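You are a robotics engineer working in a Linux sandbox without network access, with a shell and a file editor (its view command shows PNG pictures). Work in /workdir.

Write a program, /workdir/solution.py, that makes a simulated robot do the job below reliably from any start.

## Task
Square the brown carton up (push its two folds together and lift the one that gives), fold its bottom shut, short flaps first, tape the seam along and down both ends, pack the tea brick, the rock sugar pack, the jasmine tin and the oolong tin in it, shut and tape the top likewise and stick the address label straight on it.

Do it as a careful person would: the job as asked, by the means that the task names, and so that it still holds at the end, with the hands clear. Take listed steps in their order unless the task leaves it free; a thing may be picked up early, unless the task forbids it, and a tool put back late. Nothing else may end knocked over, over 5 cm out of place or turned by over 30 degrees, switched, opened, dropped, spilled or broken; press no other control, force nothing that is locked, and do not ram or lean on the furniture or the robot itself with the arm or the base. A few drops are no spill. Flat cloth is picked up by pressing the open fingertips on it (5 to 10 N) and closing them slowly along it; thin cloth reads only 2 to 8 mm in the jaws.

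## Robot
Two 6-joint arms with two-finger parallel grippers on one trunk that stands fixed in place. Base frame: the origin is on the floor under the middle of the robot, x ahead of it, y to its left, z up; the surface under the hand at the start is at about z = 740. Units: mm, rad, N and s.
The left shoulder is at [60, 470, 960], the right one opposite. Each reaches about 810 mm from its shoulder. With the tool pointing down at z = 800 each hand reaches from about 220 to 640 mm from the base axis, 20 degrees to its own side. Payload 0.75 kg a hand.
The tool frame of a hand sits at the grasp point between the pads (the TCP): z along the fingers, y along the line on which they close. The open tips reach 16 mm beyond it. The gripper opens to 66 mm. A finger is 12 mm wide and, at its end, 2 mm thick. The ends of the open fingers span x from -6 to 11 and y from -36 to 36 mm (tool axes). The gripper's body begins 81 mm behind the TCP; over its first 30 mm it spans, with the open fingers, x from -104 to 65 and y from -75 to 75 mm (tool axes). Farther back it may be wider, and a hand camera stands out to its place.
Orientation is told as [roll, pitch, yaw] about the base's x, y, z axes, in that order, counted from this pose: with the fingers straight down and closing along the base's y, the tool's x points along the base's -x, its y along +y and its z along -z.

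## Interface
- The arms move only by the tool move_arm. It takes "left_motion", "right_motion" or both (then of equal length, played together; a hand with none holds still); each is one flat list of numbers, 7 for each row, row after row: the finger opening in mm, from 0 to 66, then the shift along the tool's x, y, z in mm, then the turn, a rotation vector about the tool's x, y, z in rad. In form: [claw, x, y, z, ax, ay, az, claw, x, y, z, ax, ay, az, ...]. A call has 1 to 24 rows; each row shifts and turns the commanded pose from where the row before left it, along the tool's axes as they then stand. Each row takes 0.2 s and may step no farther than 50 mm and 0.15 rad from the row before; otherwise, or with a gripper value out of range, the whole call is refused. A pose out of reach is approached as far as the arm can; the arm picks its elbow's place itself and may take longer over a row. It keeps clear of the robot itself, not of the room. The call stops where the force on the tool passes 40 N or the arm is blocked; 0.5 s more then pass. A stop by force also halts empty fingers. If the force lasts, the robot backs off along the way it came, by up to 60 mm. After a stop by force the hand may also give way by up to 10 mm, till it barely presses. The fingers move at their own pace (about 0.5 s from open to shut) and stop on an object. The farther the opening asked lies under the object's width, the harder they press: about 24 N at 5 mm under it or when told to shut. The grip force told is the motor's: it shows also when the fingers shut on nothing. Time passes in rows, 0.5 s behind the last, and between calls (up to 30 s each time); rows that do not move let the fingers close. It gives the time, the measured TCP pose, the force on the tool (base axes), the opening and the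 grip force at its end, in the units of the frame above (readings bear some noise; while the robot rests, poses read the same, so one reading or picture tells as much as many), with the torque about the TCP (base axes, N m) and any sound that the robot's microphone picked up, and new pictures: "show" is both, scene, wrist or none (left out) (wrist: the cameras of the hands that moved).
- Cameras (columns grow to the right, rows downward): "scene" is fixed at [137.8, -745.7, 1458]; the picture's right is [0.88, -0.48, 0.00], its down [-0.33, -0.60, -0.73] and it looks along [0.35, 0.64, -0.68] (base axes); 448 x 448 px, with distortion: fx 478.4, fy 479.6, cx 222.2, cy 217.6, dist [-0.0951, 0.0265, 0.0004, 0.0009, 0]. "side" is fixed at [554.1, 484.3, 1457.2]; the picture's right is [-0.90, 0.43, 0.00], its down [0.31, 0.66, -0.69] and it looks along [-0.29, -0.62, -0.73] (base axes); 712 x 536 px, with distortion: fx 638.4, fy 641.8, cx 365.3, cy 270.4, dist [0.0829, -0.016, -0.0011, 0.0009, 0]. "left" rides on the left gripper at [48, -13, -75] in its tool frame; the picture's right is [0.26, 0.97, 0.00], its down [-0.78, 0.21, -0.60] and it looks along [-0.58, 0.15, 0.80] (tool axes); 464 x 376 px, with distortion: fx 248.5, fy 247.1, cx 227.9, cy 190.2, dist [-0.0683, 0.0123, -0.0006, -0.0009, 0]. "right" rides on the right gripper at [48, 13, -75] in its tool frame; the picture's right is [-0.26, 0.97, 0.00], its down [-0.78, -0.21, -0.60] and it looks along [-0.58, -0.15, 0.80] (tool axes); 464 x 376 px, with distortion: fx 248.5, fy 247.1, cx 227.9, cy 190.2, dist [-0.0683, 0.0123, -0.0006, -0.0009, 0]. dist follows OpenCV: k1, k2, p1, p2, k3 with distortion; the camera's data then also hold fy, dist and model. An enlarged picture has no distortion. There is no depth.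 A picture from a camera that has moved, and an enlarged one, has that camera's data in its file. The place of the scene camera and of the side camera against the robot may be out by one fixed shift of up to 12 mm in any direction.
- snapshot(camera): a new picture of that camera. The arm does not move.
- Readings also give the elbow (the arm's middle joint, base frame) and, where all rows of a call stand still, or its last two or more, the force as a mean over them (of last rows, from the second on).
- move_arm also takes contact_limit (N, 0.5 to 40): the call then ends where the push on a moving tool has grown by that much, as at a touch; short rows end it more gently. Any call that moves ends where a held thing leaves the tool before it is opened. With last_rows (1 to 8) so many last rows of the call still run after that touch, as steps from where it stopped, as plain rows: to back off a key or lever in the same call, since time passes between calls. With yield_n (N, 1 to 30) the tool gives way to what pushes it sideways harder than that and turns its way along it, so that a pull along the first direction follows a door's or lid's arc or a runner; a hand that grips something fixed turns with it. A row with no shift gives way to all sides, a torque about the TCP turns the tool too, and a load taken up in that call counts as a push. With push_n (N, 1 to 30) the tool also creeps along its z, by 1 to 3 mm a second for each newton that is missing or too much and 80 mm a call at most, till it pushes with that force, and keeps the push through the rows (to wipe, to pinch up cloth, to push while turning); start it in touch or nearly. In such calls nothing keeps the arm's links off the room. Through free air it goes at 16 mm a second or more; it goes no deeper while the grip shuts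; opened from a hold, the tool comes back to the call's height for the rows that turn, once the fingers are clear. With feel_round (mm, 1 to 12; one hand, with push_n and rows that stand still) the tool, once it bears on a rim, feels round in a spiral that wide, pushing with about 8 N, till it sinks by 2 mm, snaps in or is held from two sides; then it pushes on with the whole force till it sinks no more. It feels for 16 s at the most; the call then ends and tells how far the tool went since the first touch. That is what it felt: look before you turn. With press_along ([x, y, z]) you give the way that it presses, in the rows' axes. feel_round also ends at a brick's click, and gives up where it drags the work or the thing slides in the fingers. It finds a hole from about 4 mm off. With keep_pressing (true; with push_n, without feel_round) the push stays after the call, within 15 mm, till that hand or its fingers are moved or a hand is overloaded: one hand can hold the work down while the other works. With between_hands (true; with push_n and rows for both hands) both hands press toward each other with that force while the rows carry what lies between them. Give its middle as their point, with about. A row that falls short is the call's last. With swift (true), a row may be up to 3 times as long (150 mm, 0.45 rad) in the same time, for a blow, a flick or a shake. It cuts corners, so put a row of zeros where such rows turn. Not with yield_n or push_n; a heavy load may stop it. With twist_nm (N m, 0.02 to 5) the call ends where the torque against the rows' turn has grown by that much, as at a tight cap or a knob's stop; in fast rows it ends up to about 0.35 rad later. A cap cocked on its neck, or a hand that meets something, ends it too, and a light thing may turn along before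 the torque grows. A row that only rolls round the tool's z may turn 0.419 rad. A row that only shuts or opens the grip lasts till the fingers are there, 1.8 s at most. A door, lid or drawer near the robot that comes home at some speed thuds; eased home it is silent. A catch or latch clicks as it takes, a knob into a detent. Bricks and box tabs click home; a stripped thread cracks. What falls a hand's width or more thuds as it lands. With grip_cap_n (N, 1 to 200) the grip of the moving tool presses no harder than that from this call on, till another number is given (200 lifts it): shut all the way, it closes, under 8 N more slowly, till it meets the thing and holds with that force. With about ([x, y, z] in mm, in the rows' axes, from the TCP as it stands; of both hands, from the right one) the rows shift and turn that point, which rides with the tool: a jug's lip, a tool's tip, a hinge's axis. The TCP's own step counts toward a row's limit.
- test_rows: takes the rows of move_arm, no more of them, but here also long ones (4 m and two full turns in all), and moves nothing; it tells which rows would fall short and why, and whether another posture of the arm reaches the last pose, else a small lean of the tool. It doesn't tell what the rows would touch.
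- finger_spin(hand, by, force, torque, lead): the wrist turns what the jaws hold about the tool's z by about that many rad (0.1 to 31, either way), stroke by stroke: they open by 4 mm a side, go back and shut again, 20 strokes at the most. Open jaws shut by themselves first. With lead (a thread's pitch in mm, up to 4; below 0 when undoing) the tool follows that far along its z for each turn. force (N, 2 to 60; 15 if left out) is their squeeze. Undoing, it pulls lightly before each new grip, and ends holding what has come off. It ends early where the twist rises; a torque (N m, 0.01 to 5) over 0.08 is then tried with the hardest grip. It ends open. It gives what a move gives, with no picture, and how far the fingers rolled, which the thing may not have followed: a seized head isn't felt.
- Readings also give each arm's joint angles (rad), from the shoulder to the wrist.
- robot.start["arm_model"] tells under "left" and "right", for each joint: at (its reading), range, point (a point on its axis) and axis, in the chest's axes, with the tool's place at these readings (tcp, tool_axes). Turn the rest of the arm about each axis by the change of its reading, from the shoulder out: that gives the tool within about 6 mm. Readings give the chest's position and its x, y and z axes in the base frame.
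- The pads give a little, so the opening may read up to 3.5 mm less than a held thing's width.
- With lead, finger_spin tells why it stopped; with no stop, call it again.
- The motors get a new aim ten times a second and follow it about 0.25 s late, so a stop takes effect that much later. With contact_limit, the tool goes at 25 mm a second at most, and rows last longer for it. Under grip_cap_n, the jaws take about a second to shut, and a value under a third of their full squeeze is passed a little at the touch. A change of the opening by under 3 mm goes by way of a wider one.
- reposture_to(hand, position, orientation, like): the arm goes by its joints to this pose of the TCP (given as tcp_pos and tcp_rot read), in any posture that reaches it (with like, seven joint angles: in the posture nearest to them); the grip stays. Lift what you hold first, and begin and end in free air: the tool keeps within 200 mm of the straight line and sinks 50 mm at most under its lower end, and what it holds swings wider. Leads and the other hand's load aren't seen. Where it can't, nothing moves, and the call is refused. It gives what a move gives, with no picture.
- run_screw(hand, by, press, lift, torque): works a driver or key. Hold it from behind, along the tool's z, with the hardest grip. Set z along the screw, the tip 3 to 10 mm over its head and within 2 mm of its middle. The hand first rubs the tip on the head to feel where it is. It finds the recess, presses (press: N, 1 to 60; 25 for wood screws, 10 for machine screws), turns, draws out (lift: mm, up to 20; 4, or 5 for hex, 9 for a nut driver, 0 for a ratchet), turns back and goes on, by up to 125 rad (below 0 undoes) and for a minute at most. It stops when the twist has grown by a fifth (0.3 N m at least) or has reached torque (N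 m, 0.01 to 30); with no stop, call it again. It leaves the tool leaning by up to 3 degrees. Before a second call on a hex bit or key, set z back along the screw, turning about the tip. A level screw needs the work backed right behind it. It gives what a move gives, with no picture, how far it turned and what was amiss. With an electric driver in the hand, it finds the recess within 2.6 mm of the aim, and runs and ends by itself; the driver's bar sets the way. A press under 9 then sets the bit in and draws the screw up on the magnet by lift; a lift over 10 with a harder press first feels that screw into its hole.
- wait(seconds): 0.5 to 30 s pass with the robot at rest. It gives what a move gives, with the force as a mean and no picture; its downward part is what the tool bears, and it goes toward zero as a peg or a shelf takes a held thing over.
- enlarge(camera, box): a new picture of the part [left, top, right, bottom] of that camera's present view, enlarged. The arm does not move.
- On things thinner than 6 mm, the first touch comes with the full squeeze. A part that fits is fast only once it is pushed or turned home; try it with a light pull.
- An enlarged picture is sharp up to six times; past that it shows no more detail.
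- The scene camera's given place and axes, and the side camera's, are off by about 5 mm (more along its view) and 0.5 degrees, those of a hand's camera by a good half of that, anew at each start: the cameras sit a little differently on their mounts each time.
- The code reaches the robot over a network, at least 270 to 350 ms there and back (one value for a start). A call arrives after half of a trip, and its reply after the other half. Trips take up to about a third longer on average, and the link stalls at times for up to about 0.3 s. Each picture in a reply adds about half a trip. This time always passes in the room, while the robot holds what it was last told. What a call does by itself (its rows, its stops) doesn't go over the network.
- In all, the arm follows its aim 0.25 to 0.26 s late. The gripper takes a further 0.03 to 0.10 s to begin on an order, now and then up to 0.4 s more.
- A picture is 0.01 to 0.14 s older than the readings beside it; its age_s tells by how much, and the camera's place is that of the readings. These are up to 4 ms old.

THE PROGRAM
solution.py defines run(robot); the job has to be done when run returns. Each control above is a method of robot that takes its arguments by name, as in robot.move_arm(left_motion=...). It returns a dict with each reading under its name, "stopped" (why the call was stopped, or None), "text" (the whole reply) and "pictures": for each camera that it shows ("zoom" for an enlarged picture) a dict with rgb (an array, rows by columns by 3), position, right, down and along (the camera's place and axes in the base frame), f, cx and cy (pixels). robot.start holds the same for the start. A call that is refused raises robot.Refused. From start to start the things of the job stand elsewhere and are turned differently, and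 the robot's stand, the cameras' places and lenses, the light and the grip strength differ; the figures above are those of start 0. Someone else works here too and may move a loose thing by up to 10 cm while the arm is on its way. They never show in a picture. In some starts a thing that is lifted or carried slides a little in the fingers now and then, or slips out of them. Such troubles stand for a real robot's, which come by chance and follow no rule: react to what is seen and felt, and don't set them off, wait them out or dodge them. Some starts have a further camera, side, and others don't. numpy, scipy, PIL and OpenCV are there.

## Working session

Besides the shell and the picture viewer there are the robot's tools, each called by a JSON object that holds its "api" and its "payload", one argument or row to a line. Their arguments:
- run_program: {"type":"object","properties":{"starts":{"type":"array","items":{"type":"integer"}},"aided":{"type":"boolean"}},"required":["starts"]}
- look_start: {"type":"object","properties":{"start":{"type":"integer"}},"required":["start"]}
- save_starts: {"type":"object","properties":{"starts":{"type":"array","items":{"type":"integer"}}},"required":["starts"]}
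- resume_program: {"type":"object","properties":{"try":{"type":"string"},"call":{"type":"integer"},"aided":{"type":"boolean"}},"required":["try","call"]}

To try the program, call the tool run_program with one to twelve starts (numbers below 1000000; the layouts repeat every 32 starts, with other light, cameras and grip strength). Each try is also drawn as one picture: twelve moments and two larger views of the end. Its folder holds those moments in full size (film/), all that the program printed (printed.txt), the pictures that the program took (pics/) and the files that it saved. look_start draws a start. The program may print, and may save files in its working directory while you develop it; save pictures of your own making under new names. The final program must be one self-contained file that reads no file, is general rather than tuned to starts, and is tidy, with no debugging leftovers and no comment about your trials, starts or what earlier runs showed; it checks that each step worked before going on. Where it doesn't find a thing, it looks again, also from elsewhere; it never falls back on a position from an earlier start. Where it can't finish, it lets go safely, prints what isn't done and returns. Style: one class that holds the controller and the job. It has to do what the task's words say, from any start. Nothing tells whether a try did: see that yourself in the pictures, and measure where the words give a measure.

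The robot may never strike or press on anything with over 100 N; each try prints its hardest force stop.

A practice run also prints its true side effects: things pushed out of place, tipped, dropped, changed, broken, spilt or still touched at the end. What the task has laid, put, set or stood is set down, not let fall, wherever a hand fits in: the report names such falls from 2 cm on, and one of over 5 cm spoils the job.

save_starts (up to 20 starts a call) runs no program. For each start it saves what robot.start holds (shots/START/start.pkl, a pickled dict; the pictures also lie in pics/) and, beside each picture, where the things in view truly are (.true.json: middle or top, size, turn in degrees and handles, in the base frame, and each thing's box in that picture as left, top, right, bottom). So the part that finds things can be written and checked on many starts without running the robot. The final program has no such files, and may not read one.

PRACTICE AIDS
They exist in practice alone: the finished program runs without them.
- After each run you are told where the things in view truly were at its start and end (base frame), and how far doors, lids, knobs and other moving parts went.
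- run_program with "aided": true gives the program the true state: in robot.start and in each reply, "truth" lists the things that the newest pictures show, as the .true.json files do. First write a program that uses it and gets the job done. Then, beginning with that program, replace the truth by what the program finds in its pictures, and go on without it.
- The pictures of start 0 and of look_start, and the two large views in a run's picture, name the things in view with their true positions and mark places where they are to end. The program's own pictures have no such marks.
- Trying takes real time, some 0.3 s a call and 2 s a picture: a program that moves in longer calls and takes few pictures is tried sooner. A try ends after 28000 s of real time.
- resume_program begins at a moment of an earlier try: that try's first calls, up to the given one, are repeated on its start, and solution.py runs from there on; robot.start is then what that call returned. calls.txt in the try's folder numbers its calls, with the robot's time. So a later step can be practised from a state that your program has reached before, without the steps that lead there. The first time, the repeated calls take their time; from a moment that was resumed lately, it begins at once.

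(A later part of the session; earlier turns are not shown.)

```bash
cd /workdir; cat src/a_base.py src/b_vision.py
```

```text
"""Makes up a carton, packs it, tapes it and labels it with two arms.

The cameras and the arms are first calibrated against each other on the flat carton. Every later step fits a model of
the thing that it handles to new pictures, acts, and checks the outcome. Lengths are in mm, joint angles in rad and
all other angles in degrees.
"""
from contextlib import suppress
from itertools import product
from types import SimpleNamespace

import cv2
import numpy as np
from scipy.optimize import least_squares
from scipy.sparse.csgraph import dijkstra
from scipy.spatial.distance import cdist
from scipy.spatial.transform import Rotation

X, Y, Z = np.eye(3)
TABLE = 740.0
HANDS = ('left', 'right')
OTHER = {'left': 'right', 'right': 'left'}


class Trouble(Exception):
    """A step did not go as it should."""


# ---------------------------------------------------------------------------------------------------------- geometry

def unit(v):
    return np.asarray(v, float) / np.linalg.norm(v)


def sin(degrees):
    return np.sin(np.radians(degrees))


def cos(degrees):
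    return np.cos(np.radians(degrees))


def heading(degrees):
    return np.array([cos(degrees), sin(degrees), 0.0])


def bearing(v):
    return np.degrees(np.arctan2(v[1], v[0]))


def wrap(angle, period=360.0):
    return (angle + period / 2) % period - period / 2


def rotation(vector):
    return Rotation.from_rotvec(vector).as_matrix()


def rotation_vector(matrix):
    return Rotation.from_matrix(matrix).as_rotvec()


def turn(axis, degrees):
    return rotation(unit(axis) * np.radians(degrees))


def spin(axis, radians):
    """Rotation matrices about the coordinate axis with that index, for an array of angles."""
    i, j = (axis + 1) % 3, (axis + 2) % 3
    m = np.zeros(np.shape(radians) + (3, 3))
    m[..., axis, axis] = 1
    m[..., i, i] = m[..., j, j] = np.cos(radians)
    m[..., j, i] = np.sin(radians)
    m[..., i, j] = -m[..., j, i]
    return m


def frame(z, x):
    """Axes with that z, and an x as near to the given one as can be."""
    z = unit(z)
    x = unit(x - z * np.dot(x, z))
    return np.column_stack([x, np.cross(z, x), z])


def lean(azimuth, tilt, roll=0.0):
    """Tool axes: the fingers point down, tilted toward the azimuth; without a roll they close level."""
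    ahead = heading(azimuth)
    return frame(ahead * sin(tilt) - Z * cos(tilt), -ahead * cos(tilt) - Z * sin(tilt)) @ turn(Z, roll)


def by_tip(point, axes, tip=None):
    """The tool pose that puts a point of the hand (the shut fingertips if none is named) at that place."""
    return point - axes @ (TIP if tip is None else tip), axes


def shifted(pose, by):
    return pose[0] + by, pose[1]


def backed(pose, distance):
    return shifted(pose, -pose[1][:, 2] * distance)


def grid(low, high, counts=(2, 2, 2)):
    lines = [np.linspace(a, b, n) for a, b, n in zip(low, high, counts)]
    return np.stack(np.meshgrid(*lines, indexing='ij'), -1).reshape(-1, len(lines))


def drum(x, y, radius, low, high):
    return np.array([heading(a) * radius + [x, y, z] for a in range(0, 360, 18) for z in (low, high)])


def placed(points, place):
    """Points of a thing that stands on the table at (x, y, yaw)."""
    return points @ spin(2, np.radians(place[2])).T + [place[0], place[1], TABLE]


def swept(points, places):
    """Those points for each of many places."""
    axes = np.swapaxes(spin(2, np.radians(places[:, 2])), 1, 2)
    return points @ axes + np.c_[places[:, :2], np.full(len(places), TABLE)][:, None]


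def block(place, low, high):
    """An obstacle: the box between two corners, given in the axes of a thing at that place."""
    low, high = np.array(low, float), np.array(high, float)
    return placed((low + high) / 2, place), turn(Z, place[2]), (high - low) / 2


def distance_to(box, points):
    centre, axes, half = box
    out = np.abs((points - centre) @ axes) - half
    return np.linalg.norm(np.maximum(out, 0), axis=-1) + np.minimum(out.max(-1), 0)


def hidden(boxes, eyes, points):
    """Whether one of the boxes stands between each eye and each point."""
    behind = np.zeros(np.broadcast(eyes, points).shape[:-1], bool)
    for centre, axes, half in boxes:
        begin, line = (eyes - centre) @ axes, (points - eyes) @ axes + 1e-9
        ends = (-half - begin) / line, (half - begin) / line
        behind |= np.minimum(*ends).max(-1).clip(0) < np.maximum(*ends).min(-1).clip(None, 1)
    return behind


# ---------------------------------------------------------------------------------------------------------- the arms

SHOULDER = {'left': np.array([60.0, 470.0, 960.0]), 'right': np.array([60.0, -470.0, 960.0])}
MIRROR = {'left': np.array([-1.0, 1, 1, -1, 1, -1]), 'right': np.ones(6)}
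UPPER_ARM, FOREARM, HAND_LENGTH, ELBOW_OFFSET = 305.85, 300.0, 199.74, 0.196
JOINT_LOW = np.array([-3.054, -1.815, 0.035, -3.054, -1.833, -3.054])
JOINT_HIGH = np.array([3.054, 1.222, 3.107, 3.054, 2.199, 3.054])
ROBOT_BODY = [block((0, 0, 0), (-200, -650, -300), (168, 650, 93))] + [
    block((60, y, 0), (-75, -75, 90), (75, 75, 240)) for y in (-470, 470)]
JOINT_LEVER = np.array([480.0, 450, 380, 170, 220, 110])        # about how far a joint swings the hand, in mm per rad
STIFFNESS = np.array([78.0, 240, 170, 80, 150, 14])             # of the joints, in N m per rad
FRICTION = np.radians([[0.28, 0.07, 0.33, 0.19, 0.18, 0.4], [0, 1.1, 0.66, 3.2, 0.3, 0]])   # as lag: plain, and by load
SAG = np.radians([0, 2.03, 1.36, 5.8, 2.2, 0])                  # by load
WIDE, START_SAG = 66.0, 9.5
TIP_EDGE = np.array([8.0, 0, 16])                               # of the fingertips, on the camera's side
FLAT_PLACE = np.array([390.0, -250, -84])
WORK_PLACES = [((400, -170, 110), (370, -250), (430, -150)),    # for the bottom and the top: the best, and its bounds
               ((400, -205, 110), (390, -225), (420, -175))]
DOWN, TIP = np.diag([-1.0, 1, -1]), np.array([2.5, 0, 16])
EMPTY = SimpleNamespace(name=None, points=np.zeros((0, 3)), tip=TIP, middle=TIP, weight=0.0)    # a hand's load
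HELD_LABEL = SimpleNamespace(**{**vars(EMPTY), 'points': grid((-70, -45, 16), (70, 45, 110))})
PARKED = {'left': np.array([0.72, -0.11, 1.63, 0.33, 1.12, -1.22]),
          'right': np.array([-0.17, -0.59, 2.1, 0.54, 1.53, -1.25])}
CROSSING = np.array([-0.35, 0.1, 1.6, -1.57, 0.45, 1.57])       # where the right wrist bends over with the tool level
HAND_CAMERA = {hand: (np.array([48.0, 13 * side, -75]), np.array([-0.29, -0.08 * side, 0.95]))
               for hand, side in (('left', -1), ('right', 1))}  # its place, and a ray that passes ahead of the fingers
ARM_SPREAD = np.r_[np.radians([1, 0.6, 0.5, 3, 3, 3]), [10] * 3, [3] * 3, np.radians([0.4] * 3)]
FIXED_SPREAD = np.r_[np.zeros(9), [9] * 3, np.radians([0.6] * 3)]


def forward(hand, joints):
    """TCP, tool axes, elbow and wrist, for one set of joint angles or an array of them."""
    q = np.moveaxis(joints * MIRROR[hand], -1, 0)
    waist = spin(2, q[0])
    elbow = SHOULDER[hand] + (waist @ spin(1, q[1] + ELBOW_OFFSET))[..., 2] * UPPER_ARM
    forearm = waist @ spin(1, q[1] + q[2])
    wrist = elbow + forearm[..., 2] * FOREARM
    axes = forearm @ spin(2, q[3]) @ spin(1, q[4]) @ spin(2, q[5])
    return wrist + axes[..., 2] * HAND_LENGTH, axes, elbow, wrist


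def inverse(hand, position, axes, flipped=False):
    """Joint angles for tool poses, with the elbow up, and how much reach is left."""
    to_wrist = position - axes[..., 2] * HAND_LENGTH - SHOULDER[hand]
    span = np.linalg.norm(to_wrist, axis=-1)
    d = np.minimum(span, UPPER_ARM + FOREARM - 0.05)
    slope = np.arccos(to_wrist[..., 2] / span)
    waist = np.arctan2(to_wrist[..., 1], to_wrist[..., 0])
    shoulder = slope - np.arccos((UPPER_ARM ** 2 + d * d - FOREARM ** 2) / (2 * UPPER_ARM * d)) - ELBOW_OFFSET
    pitch = slope + np.arccos((FOREARM ** 2 + d * d - UPPER_ARM ** 2) / (2 * FOREARM * d))
    m = np.swapaxes(spin(2, waist) @ spin(1, pitch), -1, -2) @ axes
    s = -1 if flipped else 1
    wrist = (np.arctan2(s * m[..., 1, 2], s * m[..., 0, 2]), s * np.arccos(np.clip(m[..., 2, 2], -1, 1)),
             np.arctan2(s * m[..., 2, 1], -s * m[..., 2, 0]))
    return np.stack([waist, shoulder, pitch - shoulder, *wrist], -1) * MIRROR[hand], UPPER_ARM + FOREARM - span


def hand_points(gap):
    """Points on the fingers, the slide, the two cameras and the motor, in tool axes."""
    fingers = [grid((-3 - 24 * t, gap / 2, 16 - 62 * t), (8 + 11 * t, gap / 2 + 2 + 24 * t, 16 - 62 * t), (2, 2, 1))
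               * [1, side, 1] for t in (0, 0.3, 0.65, 1) for side in (-1, 1)]
    return np.vstack(fingers + [grid((-20, -75, -98), (20, 75, -72), (2, 5, 2)),
                                grid((-108, -21, -133), (-65, 21, -93)),
                                grid((62, -24, -92), (62, 24, -72), (1, 2, 2)),
                                grid((-40, -25, -165), (20, 25, -125))])


def arm_spheres(hand, joints, points):
    """Centres and radii that stand for an arm with those points on its tool."""
    tcp, axes, elbow, wrist = forward(hand, joints)
    links = [wrist + axes[..., 2] * 35] + [wrist + (elbow - wrist) * t for t in (0, 0.2, 0.4, 0.6, 0.8, 1)]
    centres = np.concatenate([tcp[..., None, :] + points @ np.swapaxes(axes, -1, -2), np.stack(links, -2)], -2)
    return centres, np.r_[np.zeros(len(points)), np.full(len(links), 36.0)]


def to_limits(joints):
    return np.minimum(joints - JOINT_LOW, JOINT_HIGH - joints).min(-1)


def joint_room(joints):
    """How far the joints are from their limits and the wrist from standing straight."""
    return np.minimum(to_limits(joints) - 0.04, np.abs(joints[..., 4]) - 0.22)


def gravity_load(hand, joints):
    """A measure of the torque that each joint bears from the arm's own weight."""
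    tcp, _, elbow, wrist = forward(hand, joints + np.vstack([np.zeros(6), np.eye(6) * 1e-4]))
    height = (0.5 * tcp + 0.7 * wrist + 0.3 * elbow)[:, 2]
    return (height[1:] - height[0]) * 10


def rows_needed(hand, begin, end):
    positions, axes = forward(hand, np.linspace(begin, end, 13))[:2]
    shifts = np.linalg.norm(np.diff(positions, axis=0), axis=1)
    turns = np.linalg.norm(rotation_vector(np.swapaxes(axes[:-1], 1, 2) @ axes[1:]), axis=1)
    return int(12 * max(shifts.max() / 46, turns.max() / 0.14)) + 1


def spread_out(candidates, count):
    """That many postures that differ as much as can be, in an order with short ways between them."""
    chosen = [np.median(candidates, 0)]
    for _ in range(count):
        chosen.append(candidates[cdist(candidates * JOINT_LEVER, chosen * JOINT_LEVER).min(1).argmax()])
    return sorted(chosen[1:], key=lambda joints: joints[5])


# -------------------------------------------------------------------------------------------- shapes of the things
# A shape is a list of convex parts, each given by its corners.

HALF_LONG, HALF_WIDE, FLAP, BOARD = 111.5, 81.5, 80.0, 3.0      # the carton: to the middle of its walls; its card
END = HALF_LONG + BOARD / 2                                     # from its middle to the outside of an end wall
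HINGE_SHORT, HINGE_LONG = 47.0, 50.5                            # from the middle of the walls to the flaps' hinges
GOODS = {'tea brick': (85, 52, 26), 'rock sugar pack': (75, 50, 36),
         'jasmine tin': (54, 54, 40), 'oolong tin': (54, 54, 40)}
SLOTS = {'tea brick': (37, -25, -41, 27), 'rock sugar pack': (-41, 28, 139, 30),    # in the carton: x, y, yaw, and the
         'jasmine tin': (-68, -35, -137, 38), 'oolong tin': (68, 35, 43, 38)}       # tilt at which the hand fits in
LABEL_HEIGHT, LABEL_SPOT, BOARD_LEAN = 75.0, np.array([0.0, -38, 0]), 28.0
GUN_GRIP, GUN_NOSE, ON_GUN, ROLLER = np.array([55.0, 0, 25]), np.array([247.0, -33.5, 0]), np.diag([1.0, -1, -1]), 12.0
GUN_STANDS = ((500, -600), (470, -640), (540, -640), (480, -550), (540, -570))     # where the gun is stood on its nose
SPRUNG, SHUT = [88, 88, 52, 52], [90] * 4                       # the flaps: folded and let go, and held down


def flat_shape():
    """The flat carton; x runs from the fold that stays to the one that gives."""
    parts = []
    for x, z, half, hinge, slope in ((-80, 1.5, 110, HINGE_LONG, 0), (110, 4.75, 80, HINGE_SHORT, -2),
                                     (-110, 8, 80, HINGE_SHORT, -2), (80, 11, 110, HINGE_LONG, 0)):
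        panels = [grid((-half, -hinge, -1.5), (half, hinge, 1.5))]
        panels += [grid((3.7 - half, side * hinge, -1.5), (half - 3.7, side * (hinge + FLAP), 1.5)) for side in (-1, 1)]
        parts += [panel @ turn(Y, slope).T + [x, 0, z] for panel in panels]
    return parts


def tube_shape(upper, lower, shear=0.0):
    """The squared carton about the middle of its walls, with x along its length and z up its walls.

    The flaps' angles run from 0 (open) to 90 (shut), in the order +x, -x, +y, -y.
    """
    parts = []
    for k, (out, reach, half, hinge) in enumerate(((X, HALF_LONG, 80, HINGE_SHORT), (-X, HALF_LONG, 80, HINGE_SHORT),
                                                   (Y, HALF_WIDE, 110, HINGE_LONG), (-Y, HALF_WIDE, 110, HINGE_LONG))):
        along = np.cross(Z, out)
        parts.append(grid((-1.5, -half, -hinge), (1.5, half, hinge)) @ [out, along, Z] + out * reach)
        for up, angle in ((Z, upper[k]), (-Z, lower[k])):
            axes = [out * cos(angle) + up * sin(angle), along, up * cos(angle) - out * sin(angle)]
            parts.append(grid((-1.5, 3.7 - half, 0), (1.5, half - 3.7, FLAP)) @ axes + out * reach + up * hinge)
    return [part @ [X, X * sin(shear) + Y * cos(shear), Z] for part in parts]


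def ring(half_x, half_y, z):
    return np.array([p for p in grid((-1, -1, 0), (1, 1, 0), (5, 5, 1)) if abs(p).max() == 1]) * (half_x, half_y, 0) + Z * z


def is_round(name):
    return GOODS[name][0] == GOODS[name][1]


def goods_model(name):
    length, width, height = GOODS[name]
    low, high = (-length / 2, -width / 2, 0), (length / 2, width / 2, height)
    tin = is_round(name)
    points = (drum(0, 0, 19, height * 0.6, height)[::3] if tin else
              grid((9 - length / 2, 9 - width / 2, height), (length / 2 - 9, width / 2 - 9, height), (4, 3, 1)))
    return SimpleNamespace(parts=[drum(0, 0, width / 2, 0, height) if tin else grid(low, high)], boxes=[(low, high)],
                           colour=name, points=points, around=None, yaws=[0] if tin else range(0, 180, 20),
                           inside='coloured', outside=('table', 'dark'), tip=np.zeros(3), middle=Z * height / 2,
                           weight=length * width * height * (4e-6 if tin else 9e-6))


def alike(name, place):
    """The places in which one of the goods looks as it does in this one."""
    return place + Z * np.arange(0, 360, 20 if is_round(name) else 180)[:, None]


def gripping(name, place, tilt, roll=0):
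    """Tool poses for one of the goods at that place: coming up to it, on it, and lifting it."""
    pose = placed(Z * (GOODS[name][2] - 4), place), lean(place[2], tilt, roll)
    return [backed(pose, 70), backed(pose, 38), pose, shifted(pose, Z * 32), shifted(pose, Z * 65)]
< truncated lines 323-341 >
... of its handle to its nose, the label's from its free
# end to the feeder, and the instruction board's from the middle of its foot to its back.
MODELS = {
    'tape gun': SimpleNamespace(
        parts=[drum(130, 26, 54, 5, 53), grid((-60, -10, 15), (70, 10, 43))],
        boxes=[((-60, -11, 0), (76, 11, 44)), ((76, -30, 0), (186, 81, 58)), ((186, -46, 0), (248, 0, 56))],
        colour='red', points=np.vstack([grid((-50, 0, 38), (60, 0, 38), (8, 1, 1)), drum(130, 26, 25, 53, 53)[::5]]),
        around=None, yaws=range(0, 360, 15), inside='coloured', outside=('table',),
        tip=np.array([235.0, -33.5, 29]), middle=np.array([115.0, 10, 26]), weight=4.0),
    'board': SimpleNamespace(
        parts=[np.array(board_face((0, 297), (-210, 210)))],
        boxes=[((k * 35 - 3, -215, 0), (170, 215, k * 66 + 66)) for k in range(4)],
        colour='white', points=np.array(board_face((14, 100, 190), (-195, -100, 0, 100, 195))),
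        around=np.array(board_face([12], (-232, 232)) + [[-20, y, 0] for y in (-180, -60, 60, 180)]),
        yaws=range(-45, 50, 9), inside='white', outside=('table',)),
    'label': SimpleNamespace(
        parts=[grid((-50, -35, LABEL_HEIGHT), (50, 35, LABEL_HEIGHT + 0.2))],
        boxes=[((-28, -60, 0), (93, 60, 76)), ((-50, -35, 68), (0, 35, 76))],
        colour='white', points=ring(43, 28, LABEL_HEIGHT), around=ring(63, 48, LABEL_HEIGHT), yaws=range(-90, 90, 15),
        inside='white', outside=('table', 'dark')),
    **{name: goods_model(name) for name in GOODS}}
REGIONS = {'tape gun': ((200, -760), (600, -300)), 'board': ((520, -600), (840, 100)), 'goods': ((200, -400), (720, 440))}


# ------------------------------------------------------------------------------------------------------------ pictures

PLAIN_TINT = (-0.2, 0.0, 90.0)


def chroma(rgb):
    """Warmth, greenness and brightness of each pixel."""
    r, g, b = np.moveaxis(np.log(cv2.GaussianBlur(rgb, (0, 0), 0.8).astype(np.float32) + 2), -1, 0)
    return r - b, g - (r + b) / 2, np.exp((r + g + b) / 3)


def project(view, points, pose=None):
    position, axes = pose or view.pose
    local = (points - position) @ axes
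    depth = np.maximum(local[..., 2], 5)
    x, y = local[..., 0] / depth, local[..., 1] / depth
    k1, k2, p1, p2 = view.distortion[:4]
    r2 = np.minimum(x * x + y * y, 2.5)
    radial = 1 + k1 * r2 + k2 * r2 * r2
    bent = x * radial + 2 * p1 * x * y + p2 * (r2 + 2 * x * x), y * radial + p1 * (r2 + 2 * y * y) + 2 * p2 * x * y
    return np.stack(bent, -1) * view.focal + view.centre


def sample(image, pixels):
    """The image's values at those pixels; zero outside of it."""
    flat = pixels.reshape(-1, 2).astype(np.float32)
    padded = np.pad(flat, ((0, -len(flat) % 1024), (0, 0))).reshape(-1, 1024, 2)
    values = cv2.remap(image.astype(np.float32, copy=False), padded, None, cv2.INTER_LINEAR)
    return values.reshape(-1, *image.shape[2:])[:len(flat)].reshape(pixels.shape[:-1] + image.shape[2:])


def make_view(picture):
    distortion = picture.get('dist')
    axes = np.column_stack([picture['right'], picture['down'], picture['along']])
    told = np.array(picture['position'], float), Rotation.from_matrix(axes).as_matrix()
    return SimpleNamespace(rgb=picture['rgb'], told=told, pose=told, size=np.array(picture['rgb'].shape[1::-1]),
                           distortion=np.zeros(4) if distortion is None else distortion,
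                           focal=np.array([picture['f'], picture.get('fy') or picture['f']]),
                           centre=np.array([picture['cx'], picture['cy']]) - 0.5)


def table_tint(view):
    """The table's chroma in this picture: that of the coolest part of what lies where the table is."""
    pixels = project(view, grid((290, -700, TABLE), (600, 400, TABLE), (40, 90, 1)))
    values = sample(np.dstack(chroma(view.rgb)), pixels[((pixels > 0) & (pixels < view.size - 1)).all(1)])
    if len(values) < 200:
        return None
    values = values[values[:, 2] >= np.percentile(values[:, 2], 40)]
    return np.median(values[values[:, 0] <= np.percentile(values[:, 0], 35)], 0)


def colour_masks(rgb, tint):
    """Each pixel's warmth, and which pixels may belong to what, judged by their colour against the table's."""
    warm, green, light = chroma(rgb)
    warm, green, light = warm - tint[0], green - tint[1], light / tint[2]
    table = (warm < 0.1) & (np.abs(green) < 0.09) & (light > 0.3)
    grey = (np.abs(warm - 0.25) < 0.17) & (np.abs(green) < 0.09)
    pink = (warm > 0.3) & (green < -0.11)
    return warm, {'table': table,
                  'coloured': ~table & ~grey & (light > 0.15),
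                  'dark': grey & (light < 0.8),
                  'white': grey & (light > 1.1),
                  'card': (warm > 0.62) & (warm < 1.12) & (np.abs(green - 0.06) < 0.09) & (light > 0.25),
                  'red': (warm > 0.7) & (green < -0.2),
                  'pink': pink,
                  'not pink': ~pink,
                  'tea brick': (warm > 0.44) & (warm < 0.7) & (np.abs(green - 0.04) < 0.07) & (light > 0.95),
                  'rock sugar pack': (warm > 1.15) & (green > -0.12),
                  'jasmine tin': (green > 0.2) & (warm < 0.65),
                  'oolong tin': (green < -0.15) & (warm < 0.85)}


def outline(view, parts):
    """Points on a shape's silhouette, as weights of its corners, with their pixels and outward normals."""
    corners = np.vstack(parts)
    local = (corners - view.pose[0]) @ view.pose[1]
    if local[:, 2].min() < 15:
        return np.zeros((0, len(corners))), np.zeros((0, 2)), np.zeros((0, 2))
    plain = (local[:, :2] / local[:, 2:] * view.focal).astype(np.float32)
    covered = np.zeros(view.size[::-1], np.uint8)
    weights, pixels, normals, first = [], [], [], 0
    for part in parts:
        hull = first + cv2.convexHull(plain[first:first + len(part)], returnPoints=False).ravel()
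        ahead = np.roll(hull, -1)
        lengths = np.linalg.norm(plain[ahead] - plain[hull], axis=1)
        counts = np.clip(lengths / 5, 1, 40).astype(int)
        side = np.repeat(np.arange(len(hull)), counts)
        t = np.concatenate([(np.arange(n) + 0.5) / n for n in counts])[:, None]
        begin, end = np.eye(len(corners))[hull[side]], np.eye(len(corners))[ahead[side]]
        mix = begin * (1 - t) + end * t
        here = project(view, mix @ corners)
        tangent = project(view, (mix + 0.01 * (end - begin)) @ corners) - here
        rim = np.clip(np.vstack([here, project(view, part)]), -3000, 3000)
        cv2.fillConvexPoly(covered, cv2.convexHull((rim * 8).astype(np.int32)), 1, shift=3)
        keep = lengths[side] > (3 if len(part) > 8 else 9)
        weights.append(mix[keep])
        pixels.append(here[keep])
        normals.append((tangent[:, ::-1] * [1, -1] / (np.linalg.norm(tangent, axis=1)[:, None] + 1e-9))[keep])
        first += len(part)
    weights, pixels, normals = np.vstack(weights), np.vstack(pixels), np.vstack(normals)
    if not len(pixels):
        return weights, pixels, normals
    free = ((pixels > 3) & (pixels < view.size - 4)).all(1)
    for step in (1.8, 5):
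        free &= sample(covered, pixels + normals * step) < 0.3
    return weights[free], pixels[free], normals[free]


def find_edges(view, pixels, normals, reach, inside, outside):
    """Seeks along each normal for a step from the inside colour to an outside one: where found, and at what pixel."""
    if not len(pixels):
        return np.zeros(0, bool), pixels
    steps = np.arange(-2 * int(reach) - 11, 2 * int(reach) + 12) / 2
    line = pixels[:, None] + normals[:, None] * steps[:, None]
    colour = sample(view.rgb, line)
    within, beyond = sample(view.masks[inside], line), sample(sum(view.masks[name] for name in outside), line)
    middle = np.arange(11, len(steps) - 11)

    def mean(values, low, high):
        return np.mean([values[:, middle + k] for k in range(low, high)], 0)

    contrast = mean(colour, -3, 0) - mean(colour, 1, 4)
    axis = np.array([1, 0, -1]) if inside == 'card' else None
    strength = np.linalg.norm(contrast, axis=2) if axis is None else contrast @ axis
    strength *= (mean(within, -9, -2) > 0.6) & (mean(beyond, 4, 11) > 0.55)
    best = (strength * (1 - 0.3 * (steps[middle] / (reach + 1)) ** 2)).argmax(1)
    rows = np.arange(len(pixels))
    near = middle[best][:, None] + np.arange(-4, 5)
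    slope = colour[rows[:, None], near - 1] - colour[rows[:, None], near + 1]
    weight = np.maximum((slope * (contrast[rows, best][:, None] if axis is None else axis)).sum(2), 0) ** 2 + 1e-9
    return strength[rows, best] > 4, pixels + normals * ((weight * steps[near]).sum(1) / weight.sum(1))[:, None]


def match(view, parts, reach, inside='card', outside=('table',)):
    """The edges in a picture that answer a shape's silhouette, sought that many mm to either side."""
    weights, pixels, normals = outline(view, parts)
    scale = view.focal[0] / np.linalg.norm(np.vstack(parts).mean(0) - view.pose[0])
    found, edges = find_edges(view, pixels, normals, np.clip(reach * scale, 2, 30), inside, outside)
    return SimpleNamespace(view=view, weights=weights[found], edges=edges[found], normals=normals[found], scale=scale,
                           sought=len(pixels))


def misses(edges, corners, pose=None):
    """By how many mm the silhouette misses each edge."""
    return ((project(edges.view, edges.weights @ corners, pose) - edges.edges) * edges.normals).sum(1) / edges.scale


def fit(views, shape, guess, spread, reaches=(14, 7, 3), **colours):
    """Fits the numbers of a shape to its silhouettes: the numbers, and the share of the outline that agrees."""
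    guess, spread = np.array(guess, float), np.array(spread, float)
    change = np.zeros(len(guess))
    for reach in reaches:
        parts = shape(guess + change * spread)
        matches = [match(view, parts, reach, **colours) for view in views]

        def errors(c):
            corners = np.vstack(shape(guess + c * spread))
            return np.concatenate([misses(edges, corners) for edges in matches] + [c])

        result = least_squares(errors, change, loss='cauchy', f_scale=max(1.2, reach / 4), max_nfev=12)
        change = result.x
    agreeing = (np.abs(result.fun[:-len(guess)]) < 2.5).sum()
    return guess + change * spread, agreeing / max(1, sum(edges.sought for edges in matches))


def search(views, colour, points, places, around=None, boxes=()):
    """Of the places (x, y, yaw), the one where a thing's points show its colour best, and how well (up to 1).

    A point that shows the table counts against a place, and so does the colour at the points around the thing.
    A picture has no say about a place that one of the boxes hides from it.
    """
    points, around = swept(points, places), None if around is None else swept(around, places)
    scores, seen = np.zeros(len(places)), np.full(len(places), 0.5)
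    for view in views:
        own = cv2.blur(view.masks[colour].astype(np.float32), (3, 3))
        middles = project(view, points.mean(1))
        here = ((middles > 0) & (middles < view.size)).all(1) & ~hidden(boxes, view.pose[0], points.mean(1))
        if here.any():
            seen += here
            scores[here] += sample(own - view.masks['table'], project(view, points[here])).mean(1)
            if around is not None:
                scores[here] -= sample(own, project(view, around[here])).mean(1)
    best = (scores / np.sqrt(seen)).argmax()
    return places[best], scores[best] / seen[best]


def places_near(place, distance, angle, counts):
    return grid((-distance, -distance, -angle), (distance, distance, angle), counts) + place[:3]


def nudged(pose, change):
    return pose[0] + pose[1] @ change[:3], pose[1] @ rotation(change[3:])


def sight(view, parts):
    """Corrects the pose of a picture's camera, which may be several degrees out, by a carton at a known place."""
    corners, start = np.vstack(parts), view.pose
    weights, pixels, normals = (a[::2] for a in outline(view, parts))
    if len(pixels) < 20:
        return
    contrast = cv2.blur(view.masks['card'].astype(np.float32) - view.masks['table'], (5, 5))
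    shifts, middle, best = grid((-60, -60), (60, 60), (31, 31))[:, None], pixels.mean(0), -np.inf
    for angle in np.radians(np.arange(-9, 10, 3)):
        tried = (pixels - middle) @ spin(2, angle)[:2, :2] + middle + shifts
        score = (sample(contrast, tried - normals * 6) - sample(contrast, tried + normals * 6)).mean(1)
        if score.max() > best:
            best, found = score.max(), tried[score.argmax()]
    edges = SimpleNamespace(view=view, weights=weights, edges=found, normals=normals, scale=1.0)
    change = np.zeros(6)
    for reach, slack in ((18, 1), (9, 10), (5, 15), (3, 15)):
        spread = np.array([slack] * 3 + [0.1] * 3)
        change = spread * least_squares(lambda c: np.r_[misses(edges, corners, nudged(start, c * spread)), c],
                                        change / spread, loss='soft_l1', max_nfev=10).x
        view.pose = nudged(start, change)
        edges = match(view, parts, reach)


def find_flat(views, near=None):
    """The flat carton's place. Its two ends are told apart by the slots between the flaps of its upper layer."""
    points = grid((-175, -115, 8), (175, 115, 8), (9, 7, 1))
    around = np.array([p for p in grid((-212, -152, 0), (212, 152, 0), (11, 9, 1)) if max(abs(p[:2]) - (200, 140)) > 0])
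    places = grid((280, -480, -180), (560, -40, -6), (15, 23, 30)) if near is None else places_near(near, 110, 40, [12] * 3)
    place, score = search(views, 'card', points, places, around)
    place, agreeing = fit(views, lambda v: [placed(part, v) for part in flat_shape()], place, (20, 20, 6), (20, 9, 4))
    if score < 0.15 or agreeing < 0.1:
        raise Trouble('the flat carton is not in view')
    if near is not None:
        return place
    half = grid((-42, 60, 11), (-18, 120, 11), (17, 12, 1)).reshape(17, 12, 3)
    lines, darkness = np.stack([half, half * (1, -1, 1)], 1), []
    for turned in (0, 180):
        light = [sample(view.rgb[..., 0], project(view, placed(lines, place + (0, 0, turned)))) for view in views]
        light = np.median(light, -1) + 5
        darkness.append((1 - light.min(1) / np.median(light, 1)).sum())
    return place + (0, 0, 180 * np.argmax(darkness))


def find(views, name, places, boxes):
    """Seeks a thing at those places and fits its outline there: its place, or None if it does not show."""
    model = MODELS[name]
    place = search(views, model.colour, model.points, places, model.around, boxes)[0]
    finer = places_near(place, 12, 12, (7, 7, 7 if len(model.yaws) > 1 else 1))
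    place, score = search(views, model.colour, model.points, finer, model.around, boxes)
    place, agreeing = fit(views, lambda v: [placed(part, v) for part in model.parts], place, (8, 8, 8), (8, 4, 2.5),
                          inside=model.inside, outside=model.outside)
    return place if score > 0.2 and agreeing > 0.1 else None
```

```bash
cd /workdir; sed -n 70,96p src/b_vision.py; sed -n 1,290p src/c_control.py
```

```text
def gripping(name, place, tilt, roll=0):
    """Tool poses for one of the goods at that place: coming up to it, on it, and lifting it."""
    pose = placed(Z * (GOODS[name][2] - 4), place), lean(place[2], tilt, roll)
    return [backed(pose, 70), backed(pose, 38), pose, shifted(pose, Z * 32), shifted(pose, Z * 65)]


def hanging_label(tip):
    """The label as it droops toward -x from fingertips at that point."""
    steps = [(-25 * cos(pitch), 0, -25 * sin(pitch)) for pitch in (17, 30, 36, 37)]
    joints = np.cumsum([tip - np.array(steps[0]) / 2] + steps, 0)
    return [np.vstack([joints[k:k + 2] + Y * side for side in (-35, 35)]) for k in range(4)]


def gun_axes(angle):
    """The hanging tape gun in the carton's axes; its nose points down at 180 and toward -x at 90."""
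    return np.column_stack([Z * cos(angle) - X * sin(angle), Z * sin(angle) + X * cos(angle), Y])


def board_face(up, across):
    return [[u * sin(BOARD_LEAN), a, u * cos(BOARD_LEAN)] for u in up for a in across]


# What the things look like. The gun's x runs from the middle of its handle to its nose, the label's from its free
# end to the feeder, and the instruction board's from the middle of its foot to its back.
MODELS = {
    'tape gun': SimpleNamespace(


# ------------------------------------------------------------------------------------------- the controller and the job

class Packer:
    """Drives both arms through the job. All poses are in the frame that the calibration sets up."""

    def __init__(self, robot):
        self.robot, self.reading = robot, robot.start
        self.arms = {hand: SimpleNamespace(offset=np.zeros(6), shift=np.zeros(3), gap=WIDE, load=EMPTY)
                     for hand in HANDS}
        for hand, arm in self.arms.items():
            self.take_over(hand)
            arm.command = inverse(hand, self.told_pose(hand)[0] + Z * START_SAG, DOWN)[0]
        self.cameras = {name: SimpleNamespace(mount=np.zeros(6), tints=[], first=make_view(picture))
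                        for name, picture in robot.start['pictures'].items()}
        self.fixed = [name for name in self.cameras if name not in HANDS]
        self.places, self.obstacles, self.sounds = {}, {}, []
        self.carton = SimpleNamespace(lying=True, sealed=False, shear=0.0, flaps=[0] * 4)
        self.random = np.random.default_rng(0)

    # ---------------------------------------------------------------------------------------------------- readings

    def told_joints(self, hand):
        return np.delete(self.reading[hand + '_joint angles'], 2)

    def told_pose(self, hand):
        axes = Rotation.from_euler('xyz', self.reading[hand + '_tcp_rot']).as_matrix() @ DOWN
        return np.array(self.reading[hand + '_tcp_pos'], float), axes

    def joints(self, hand):
        return self.told_joints(hand) + self.arms[hand].offset

    def pose_at(self, hand, joints):
        position, axes = forward(hand, joints)[:2]
        return position + self.arms[hand].shift, axes

    def pose(self, hand):
        """Where the tool is."""
        return self.pose_at(hand, self.joints(hand))

    def aim(self, hand):
        """Where the tool is meant to be."""
        return self.pose_at(hand, self.arms[hand].goal)

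    def tip(self, hand):
        position, axes = self.pose(hand)
        return position + axes @ self.arms[hand].load.tip

    def opening(self, hand):
        return self.reading[hand + '_finger_gap']

    def solve(self, hand, position, axes, flipped=None):
        flipped = self.arms[hand].goal[4] < 0 if flipped is None else flipped
        return inverse(hand, position - self.arms[hand].shift, axes, flipped)

    # ------------------------------------------------------------------------------------------------------ moving

    def take_over(self, hand):
        """Goes on from where the arm stands."""
        arm = self.arms[hand]
        arm.command = arm.ordered = self.told_joints(hand)
        arm.goal, arm.trim, arm.sense, arm.force = self.joints(hand), np.zeros(6), np.zeros(6), np.zeros(3)

    def order(self, hand, joints, force):
        """The joint command under which the soft arm stands at those joints while its tip exerts that force."""
        arm = self.arms[hand]
        position, axes = forward(hand, joints + np.vstack([np.zeros(6), np.eye(6) * 1e-4]))[:2]
        work = (position + axes @ arm.load.tip) @ force + (position + axes @ arm.load.middle)[:, 2] * arm.load.weight
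        return joints - arm.offset + arm.trim + (work[1:] - work[0]) * 10 / STIFFNESS

    def allow_for_lag(self, hand, joints):
        """The command that brings the joints to those angles against their friction and the arm's weight."""
        arm, load = self.arms[hand], gravity_load(hand, joints)
        arm.sense, arm.ordered = np.clip(arm.sense + (joints - arm.ordered) / 0.003, -1, 1), joints
        return joints + arm.sense * (FRICTION[0] + FRICTION[1] * np.abs(load)) + SAG * load

    def play(self, tracks, **options):
        """Sends lists of joint commands, one for each hand, split into rows that the robot takes."""
        rows = {hand: [] for hand in tracks}
        for commands in zip(*tracks.values()):
            lines = {hand: (self.arms[hand].command, self.allow_for_lag(hand, q)) for hand, q in zip(tracks, commands)}
            count = max(rows_needed(hand, *line) for hand, line in lines.items())
            for hand, line in lines.items():
                positions, axes = forward(hand, np.linspace(*line, count + 1))[:2]
                rows[hand] += [[self.arms[hand].gap, *((positions[k + 1] - positions[k]) @ axes[k]),
                                *rotation_vector(axes[k].T @ axes[k + 1])] for k in range(count)]
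                self.arms[hand].command = line[1]
        total, show = max(map(len, rows.values())), options.pop('show', 'none')
        for first in range(0, total, 24):
            motions = {hand + '_motion': np.ravel(own[first:first + 24]).tolist() for hand, own in rows.items()}
            self.reading = self.robot.move_arm(**motions, **options, show=show if first + 24 >= total else 'none')
            lines = self.reading['text'].split('\n')
            self.sounds += [line for line in lines if 'heard' in line]
            stop = self.reading['stopped'] or next((line for line in lines if 'short' in line), None)
            if stop:
                for hand in tracks:
                    self.take_over(hand)
                raise Trouble(f'the arm stopped: {stop}')

    def move(self, ways, step=40, **options):
        """Takes each hand on straight lines through its poses, with rows of that many mm.

        A pose may carry a third item, the force to exert there; without it the force stays as it is.
        """
        state = {hand: (self.arms[hand].goal, self.arms[hand].force) for hand in ways}
        tracks = {hand: [] for hand in ways}
        for targets in zip(*ways.values()):
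            legs, count = {}, 1
            for hand, (position, axes, *force) in zip(ways, targets):
                here = self.pose_at(hand, state[hand][0])
                push = force[0] - state[hand][1] if force else np.zeros(3)
                legs[hand] = here, position - here[0], rotation_vector(here[1].T @ axes), push
                length = max(np.linalg.norm(v) * scale for v, scale in zip(legs[hand][1:], (1, 150, 2.5)))
                count = max(count, int(np.ceil(length / step)))
            t = np.arange(1, count + 1)[:, None] / count
            for hand, (here, shift, twist, push) in legs.items():
                joints, slack = self.solve(hand, here[0] + t * shift, here[1] @ rotation(t * twist))
                if slack.min() < 0 or to_limits(joints - self.arms[hand].offset).min() < 0:
                    raise Trouble(f'a pose is out of the {hand} arm\'s reach')
                forces = state[hand][1] + t * push
                tracks[hand] += [self.order(hand, q, force) for q, force in zip(joints, forces)]
                state[hand] = joints[-1], forces[-1]
        for hand in ways:
            self.arms[hand].goal, self.arms[hand].force = state[hand]
        self.play(tracks, **options)

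    def go(self, hand, *poses, **options):
        self.move({hand: poses}, **options)

    def shift(self, hand, by, **options):
        self.go(hand, shifted(self.aim(hand), by), **options)

    def grip(self, hand, gap, **options):
        self.arms[hand].gap = gap
        self.play({hand: [self.arms[hand].ordered]}, **options)
        return self.opening(hand)

    def settle(self, *hands, within=2.0):
        """Trims the commands of hands until they stand where they are meant to."""
        for _ in range(4):
            tracks = {}
            for hand in hands:
                arm, (position, axes), aim = self.arms[hand], self.pose(hand), self.aim(hand)
                error = np.linalg.norm(position - aim[0] + (axes - aim[1]) @ arm.load.tip)
                if error > 22:
                    raise Trouble(f'the {hand} hand is held up')
                if error > within:
                    arm.trim = np.clip(arm.trim + arm.goal - self.joints(hand), -0.06, 0.06)
                    tracks[hand] = [self.order(hand, arm.goal, arm.force)]
            if not tracks:
                return
            self.play(tracks)

    def hold(self, hand, name, origin, axes):
        """Notes that a hand holds a thing, whose place is given in the tool's axes."""
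        model = MODELS[name]
        points = np.vstack([grid(low, high, (3, 3, 2)) for low, high in model.boxes])
        self.obstacles.pop(name, None)
        self.arms[hand].load = SimpleNamespace(name=name, origin=origin, axes=axes, points=origin + points @ axes.T,
                                               tip=origin + axes @ model.tip, middle=origin + axes @ model.middle,
                                               weight=model.weight)

    def carrying(self, hand, origin, axes):
        """The tool pose that puts what a hand holds at that place."""
        load = self.arms[hand].load
        return by_tip(origin, axes @ load.axes.T, load.origin)

    def carried(self, hand):
        """The place of what a hand holds."""
        load, (position, axes) = self.arms[hand].load, self.pose(hand)
        return position + axes @ load.origin, axes @ load.axes

    # ---------------------------------------------------------------------------------------------------- planning

    def boxes(self, *ignore, unseen=False):
        """The boxes round the things on the table, and if asked round what has not been seen yet."""
        ignore += () if unseen else ('unseen',)
        return [box for name, own in self.obstacles.items() if name not in ignore for box in own]

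    def spheres(self, hand, joints, gap=None):
        arm = self.arms[hand]
        points = np.vstack([hand_points(arm.gap if gap is None else gap), arm.load.points])
        centres, radii = arm_spheres(hand, joints, points)
        return centres + arm.shift, radii

    def clearance(self, hand, joints, gap=None, ignore=()):
        """For each set of joint angles, the arm's least distance from the room, the robot and the things."""
        centres, radii = self.spheres(hand, joints, gap)
        distances = [distance_to(box, centres) for box in ROBOT_BODY + self.boxes(*ignore, unseen=True)]
        if 'table' not in ignore:
            distances.append(centres[..., 2] - TABLE)
        if OTHER[hand] not in ignore:
            others, sizes = self.spheres(OTHER[hand], self.arms[OTHER[hand]].goal)
            distances.append((cdist(centres.reshape(-1, 3), others) - sizes - 15).min(1).reshape(centres.shape[:-1]))
        return (np.min(distances, 0) - radii).min(-1)

    def room(self, hand, plans, flipped=None, **options):
        """For each list of poses, the least of its clearance and of what is left of the arm's reach and joint travel."""
        if not len(plans):
            raise Trouble(f'the {hand} hand has nowhere to go')
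        joints, slack = self.solve(hand, *(np.array([[pose[k] for pose in plan] for plan in plans]) for k in (0, 1)),
                                   flipped)
        off_base = np.linalg.norm((forward(hand, joints)[3] - SHOULDER[hand])[..., :2], axis=-1) - 170
        room = np.min([slack * 2 - 10, joint_room(joints - self.arms[hand].offset) * 200, off_base], 0).min(1)
        room[(np.abs(np.diff(joints, axis=1)) > 2.5).any((1, 2))] = -100
        usable = room >= min(0, room.max())
        room[usable] = np.minimum(room[usable], self.clearance(hand, joints[usable], **options).min(1))
        return room

    def choose(self, hand, make, *choices, enough=20, least=0, **options):
        """The poses that make gives for the choices with enough room, or else the most; earlier choices are preferred."""
        ranks = list(product(*(range(len(values)) for values in choices)))
        plans = [make(*(values[k] for values, k in zip(choices, rank))) for rank in ranks]
        room = self.room(hand, plans, **options)
        best = (np.minimum(room, enough) - np.sum(ranks, 1) * 0.7).argmax()
        self.left_room = room[best], [values[k] for values, k in zip(choices, ranks[best])], plans[best]  # DEV
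        if room[best] < least:
            raise Trouble(f'the {hand} hand has no room')
        return plans[best]

    def route(self, hand, goal, margin):
        """Joint waypoints from the arm's goal to a new one that keep the margin, as far as the two ends allow."""
        ends = np.array([self.arms[hand].goal, goal])
        at_ends = self.clearance(hand, ends)

        def clear(joints):
            away = np.linalg.norm((joints[:, None] - ends) * JOINT_LEVER, axis=2)
            return self.clearance(hand, joints) >= np.minimum((at_ends - 3 + away * 0.12).min(1), margin)

        def passable(a, b):
            return clear(np.linspace(a, b, int(np.linalg.norm((b - a) * JOINT_LEVER) / 18) + 3)).all()

        if passable(*ends):
            return [goal]
        nodes = list(ends)
        for position, axes in (self.pose_at(hand, q) for q in ends):
            home = unit((SHOULDER[hand] - position) * [1, 1, 0])
            steps = grid((0, 0, 0), (180, 140, 200), (4, 3, 3))[1:] @ [Z, -axes[:, 2], home]
            nodes += list(self.solve(hand, position + steps, axes)[0])
        mixed = ends[0] + self.random.random((400, 6)) * (ends[1] - ends[0])
        nodes = np.vstack([nodes, mixed + self.random.normal((0, -0.3, 0, 0, 0, 0), 0.35, (400, 6))])
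        usable = (joint_room(nodes) > 0.05) & (nodes[:, 4] * goal[4] > 0) & clear(nodes)
        nodes = np.vstack([ends, nodes[2:][usable[2:]]])
        costs, checked = cdist(nodes * JOINT_LEVER, nodes * JOINT_LEVER) + 60, set()
        for _ in range(600):
            before = dijkstra(costs ** 1.3, indices=1, return_predecessors=True)[1]
            if before[0] < 0:
                break
            path = [0]
            while path[-1] != 1:
                path.append(before[path[-1]])
            for edge in zip(path, path[1:]):
                if edge not in checked and not passable(*nodes[list(edge)]):
                    costs[edge] = costs[edge[::-1]] = np.inf
                    break
                checked.add(edge)
            else:
                return list(nodes[path[1:]])
        raise Trouble(f'there is no free way for the {hand} arm')

    def travel(self, hand, goal, gap=None, margin=40, **options):
        """Takes a hand through free air to a pose, or to a set of joint angles."""
        arm = self.arms[hand]
        if isinstance(goal, tuple):
            goal, slack = self.solve(hand, *goal)
            if slack < 0 or joint_room(goal - arm.offset) < -0.03:
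                raise Trouble(f'a pose is out of the {hand} arm\'s reach')
        arm.gap = arm.gap if gap is None else gap
        if goal[4] * arm.goal[4] < 0:
            self.travel(hand, self.crossing(hand, arm.goal[4] < 0))
            self.cross_wrist(hand)
        way = self.route(hand, goal, margin)
        arm.goal, arm.trim, arm.force = goal, np.zeros(6), np.zeros(3)
        self.play({hand: [self.order(hand, q, arm.force) for q in way + [goal]]}, **options)

    @staticmethod
    def crossing(hand, flipped):
        return CROSSING * MIRROR[hand] * np.r_[1, 1, 1, 1, -1 if flipped else 1, 1]

    def cross_wrist(self, hand):
        """Takes a wrist through its straight posture and bends it the other way."""
        arm = self.arms[hand]
        arm.goal, arm.trim = self.crossing(hand, arm.goal[4] > 0), np.zeros(6)
        self.play({hand: [self.order(hand, arm.goal, arm.force)]})
        if np.abs(self.joints(hand) - arm.goal).max() > 0.25:
            self.take_over(hand)
            raise Trouble('the wrist did not bend over')

    def back_off(self, hand):
```

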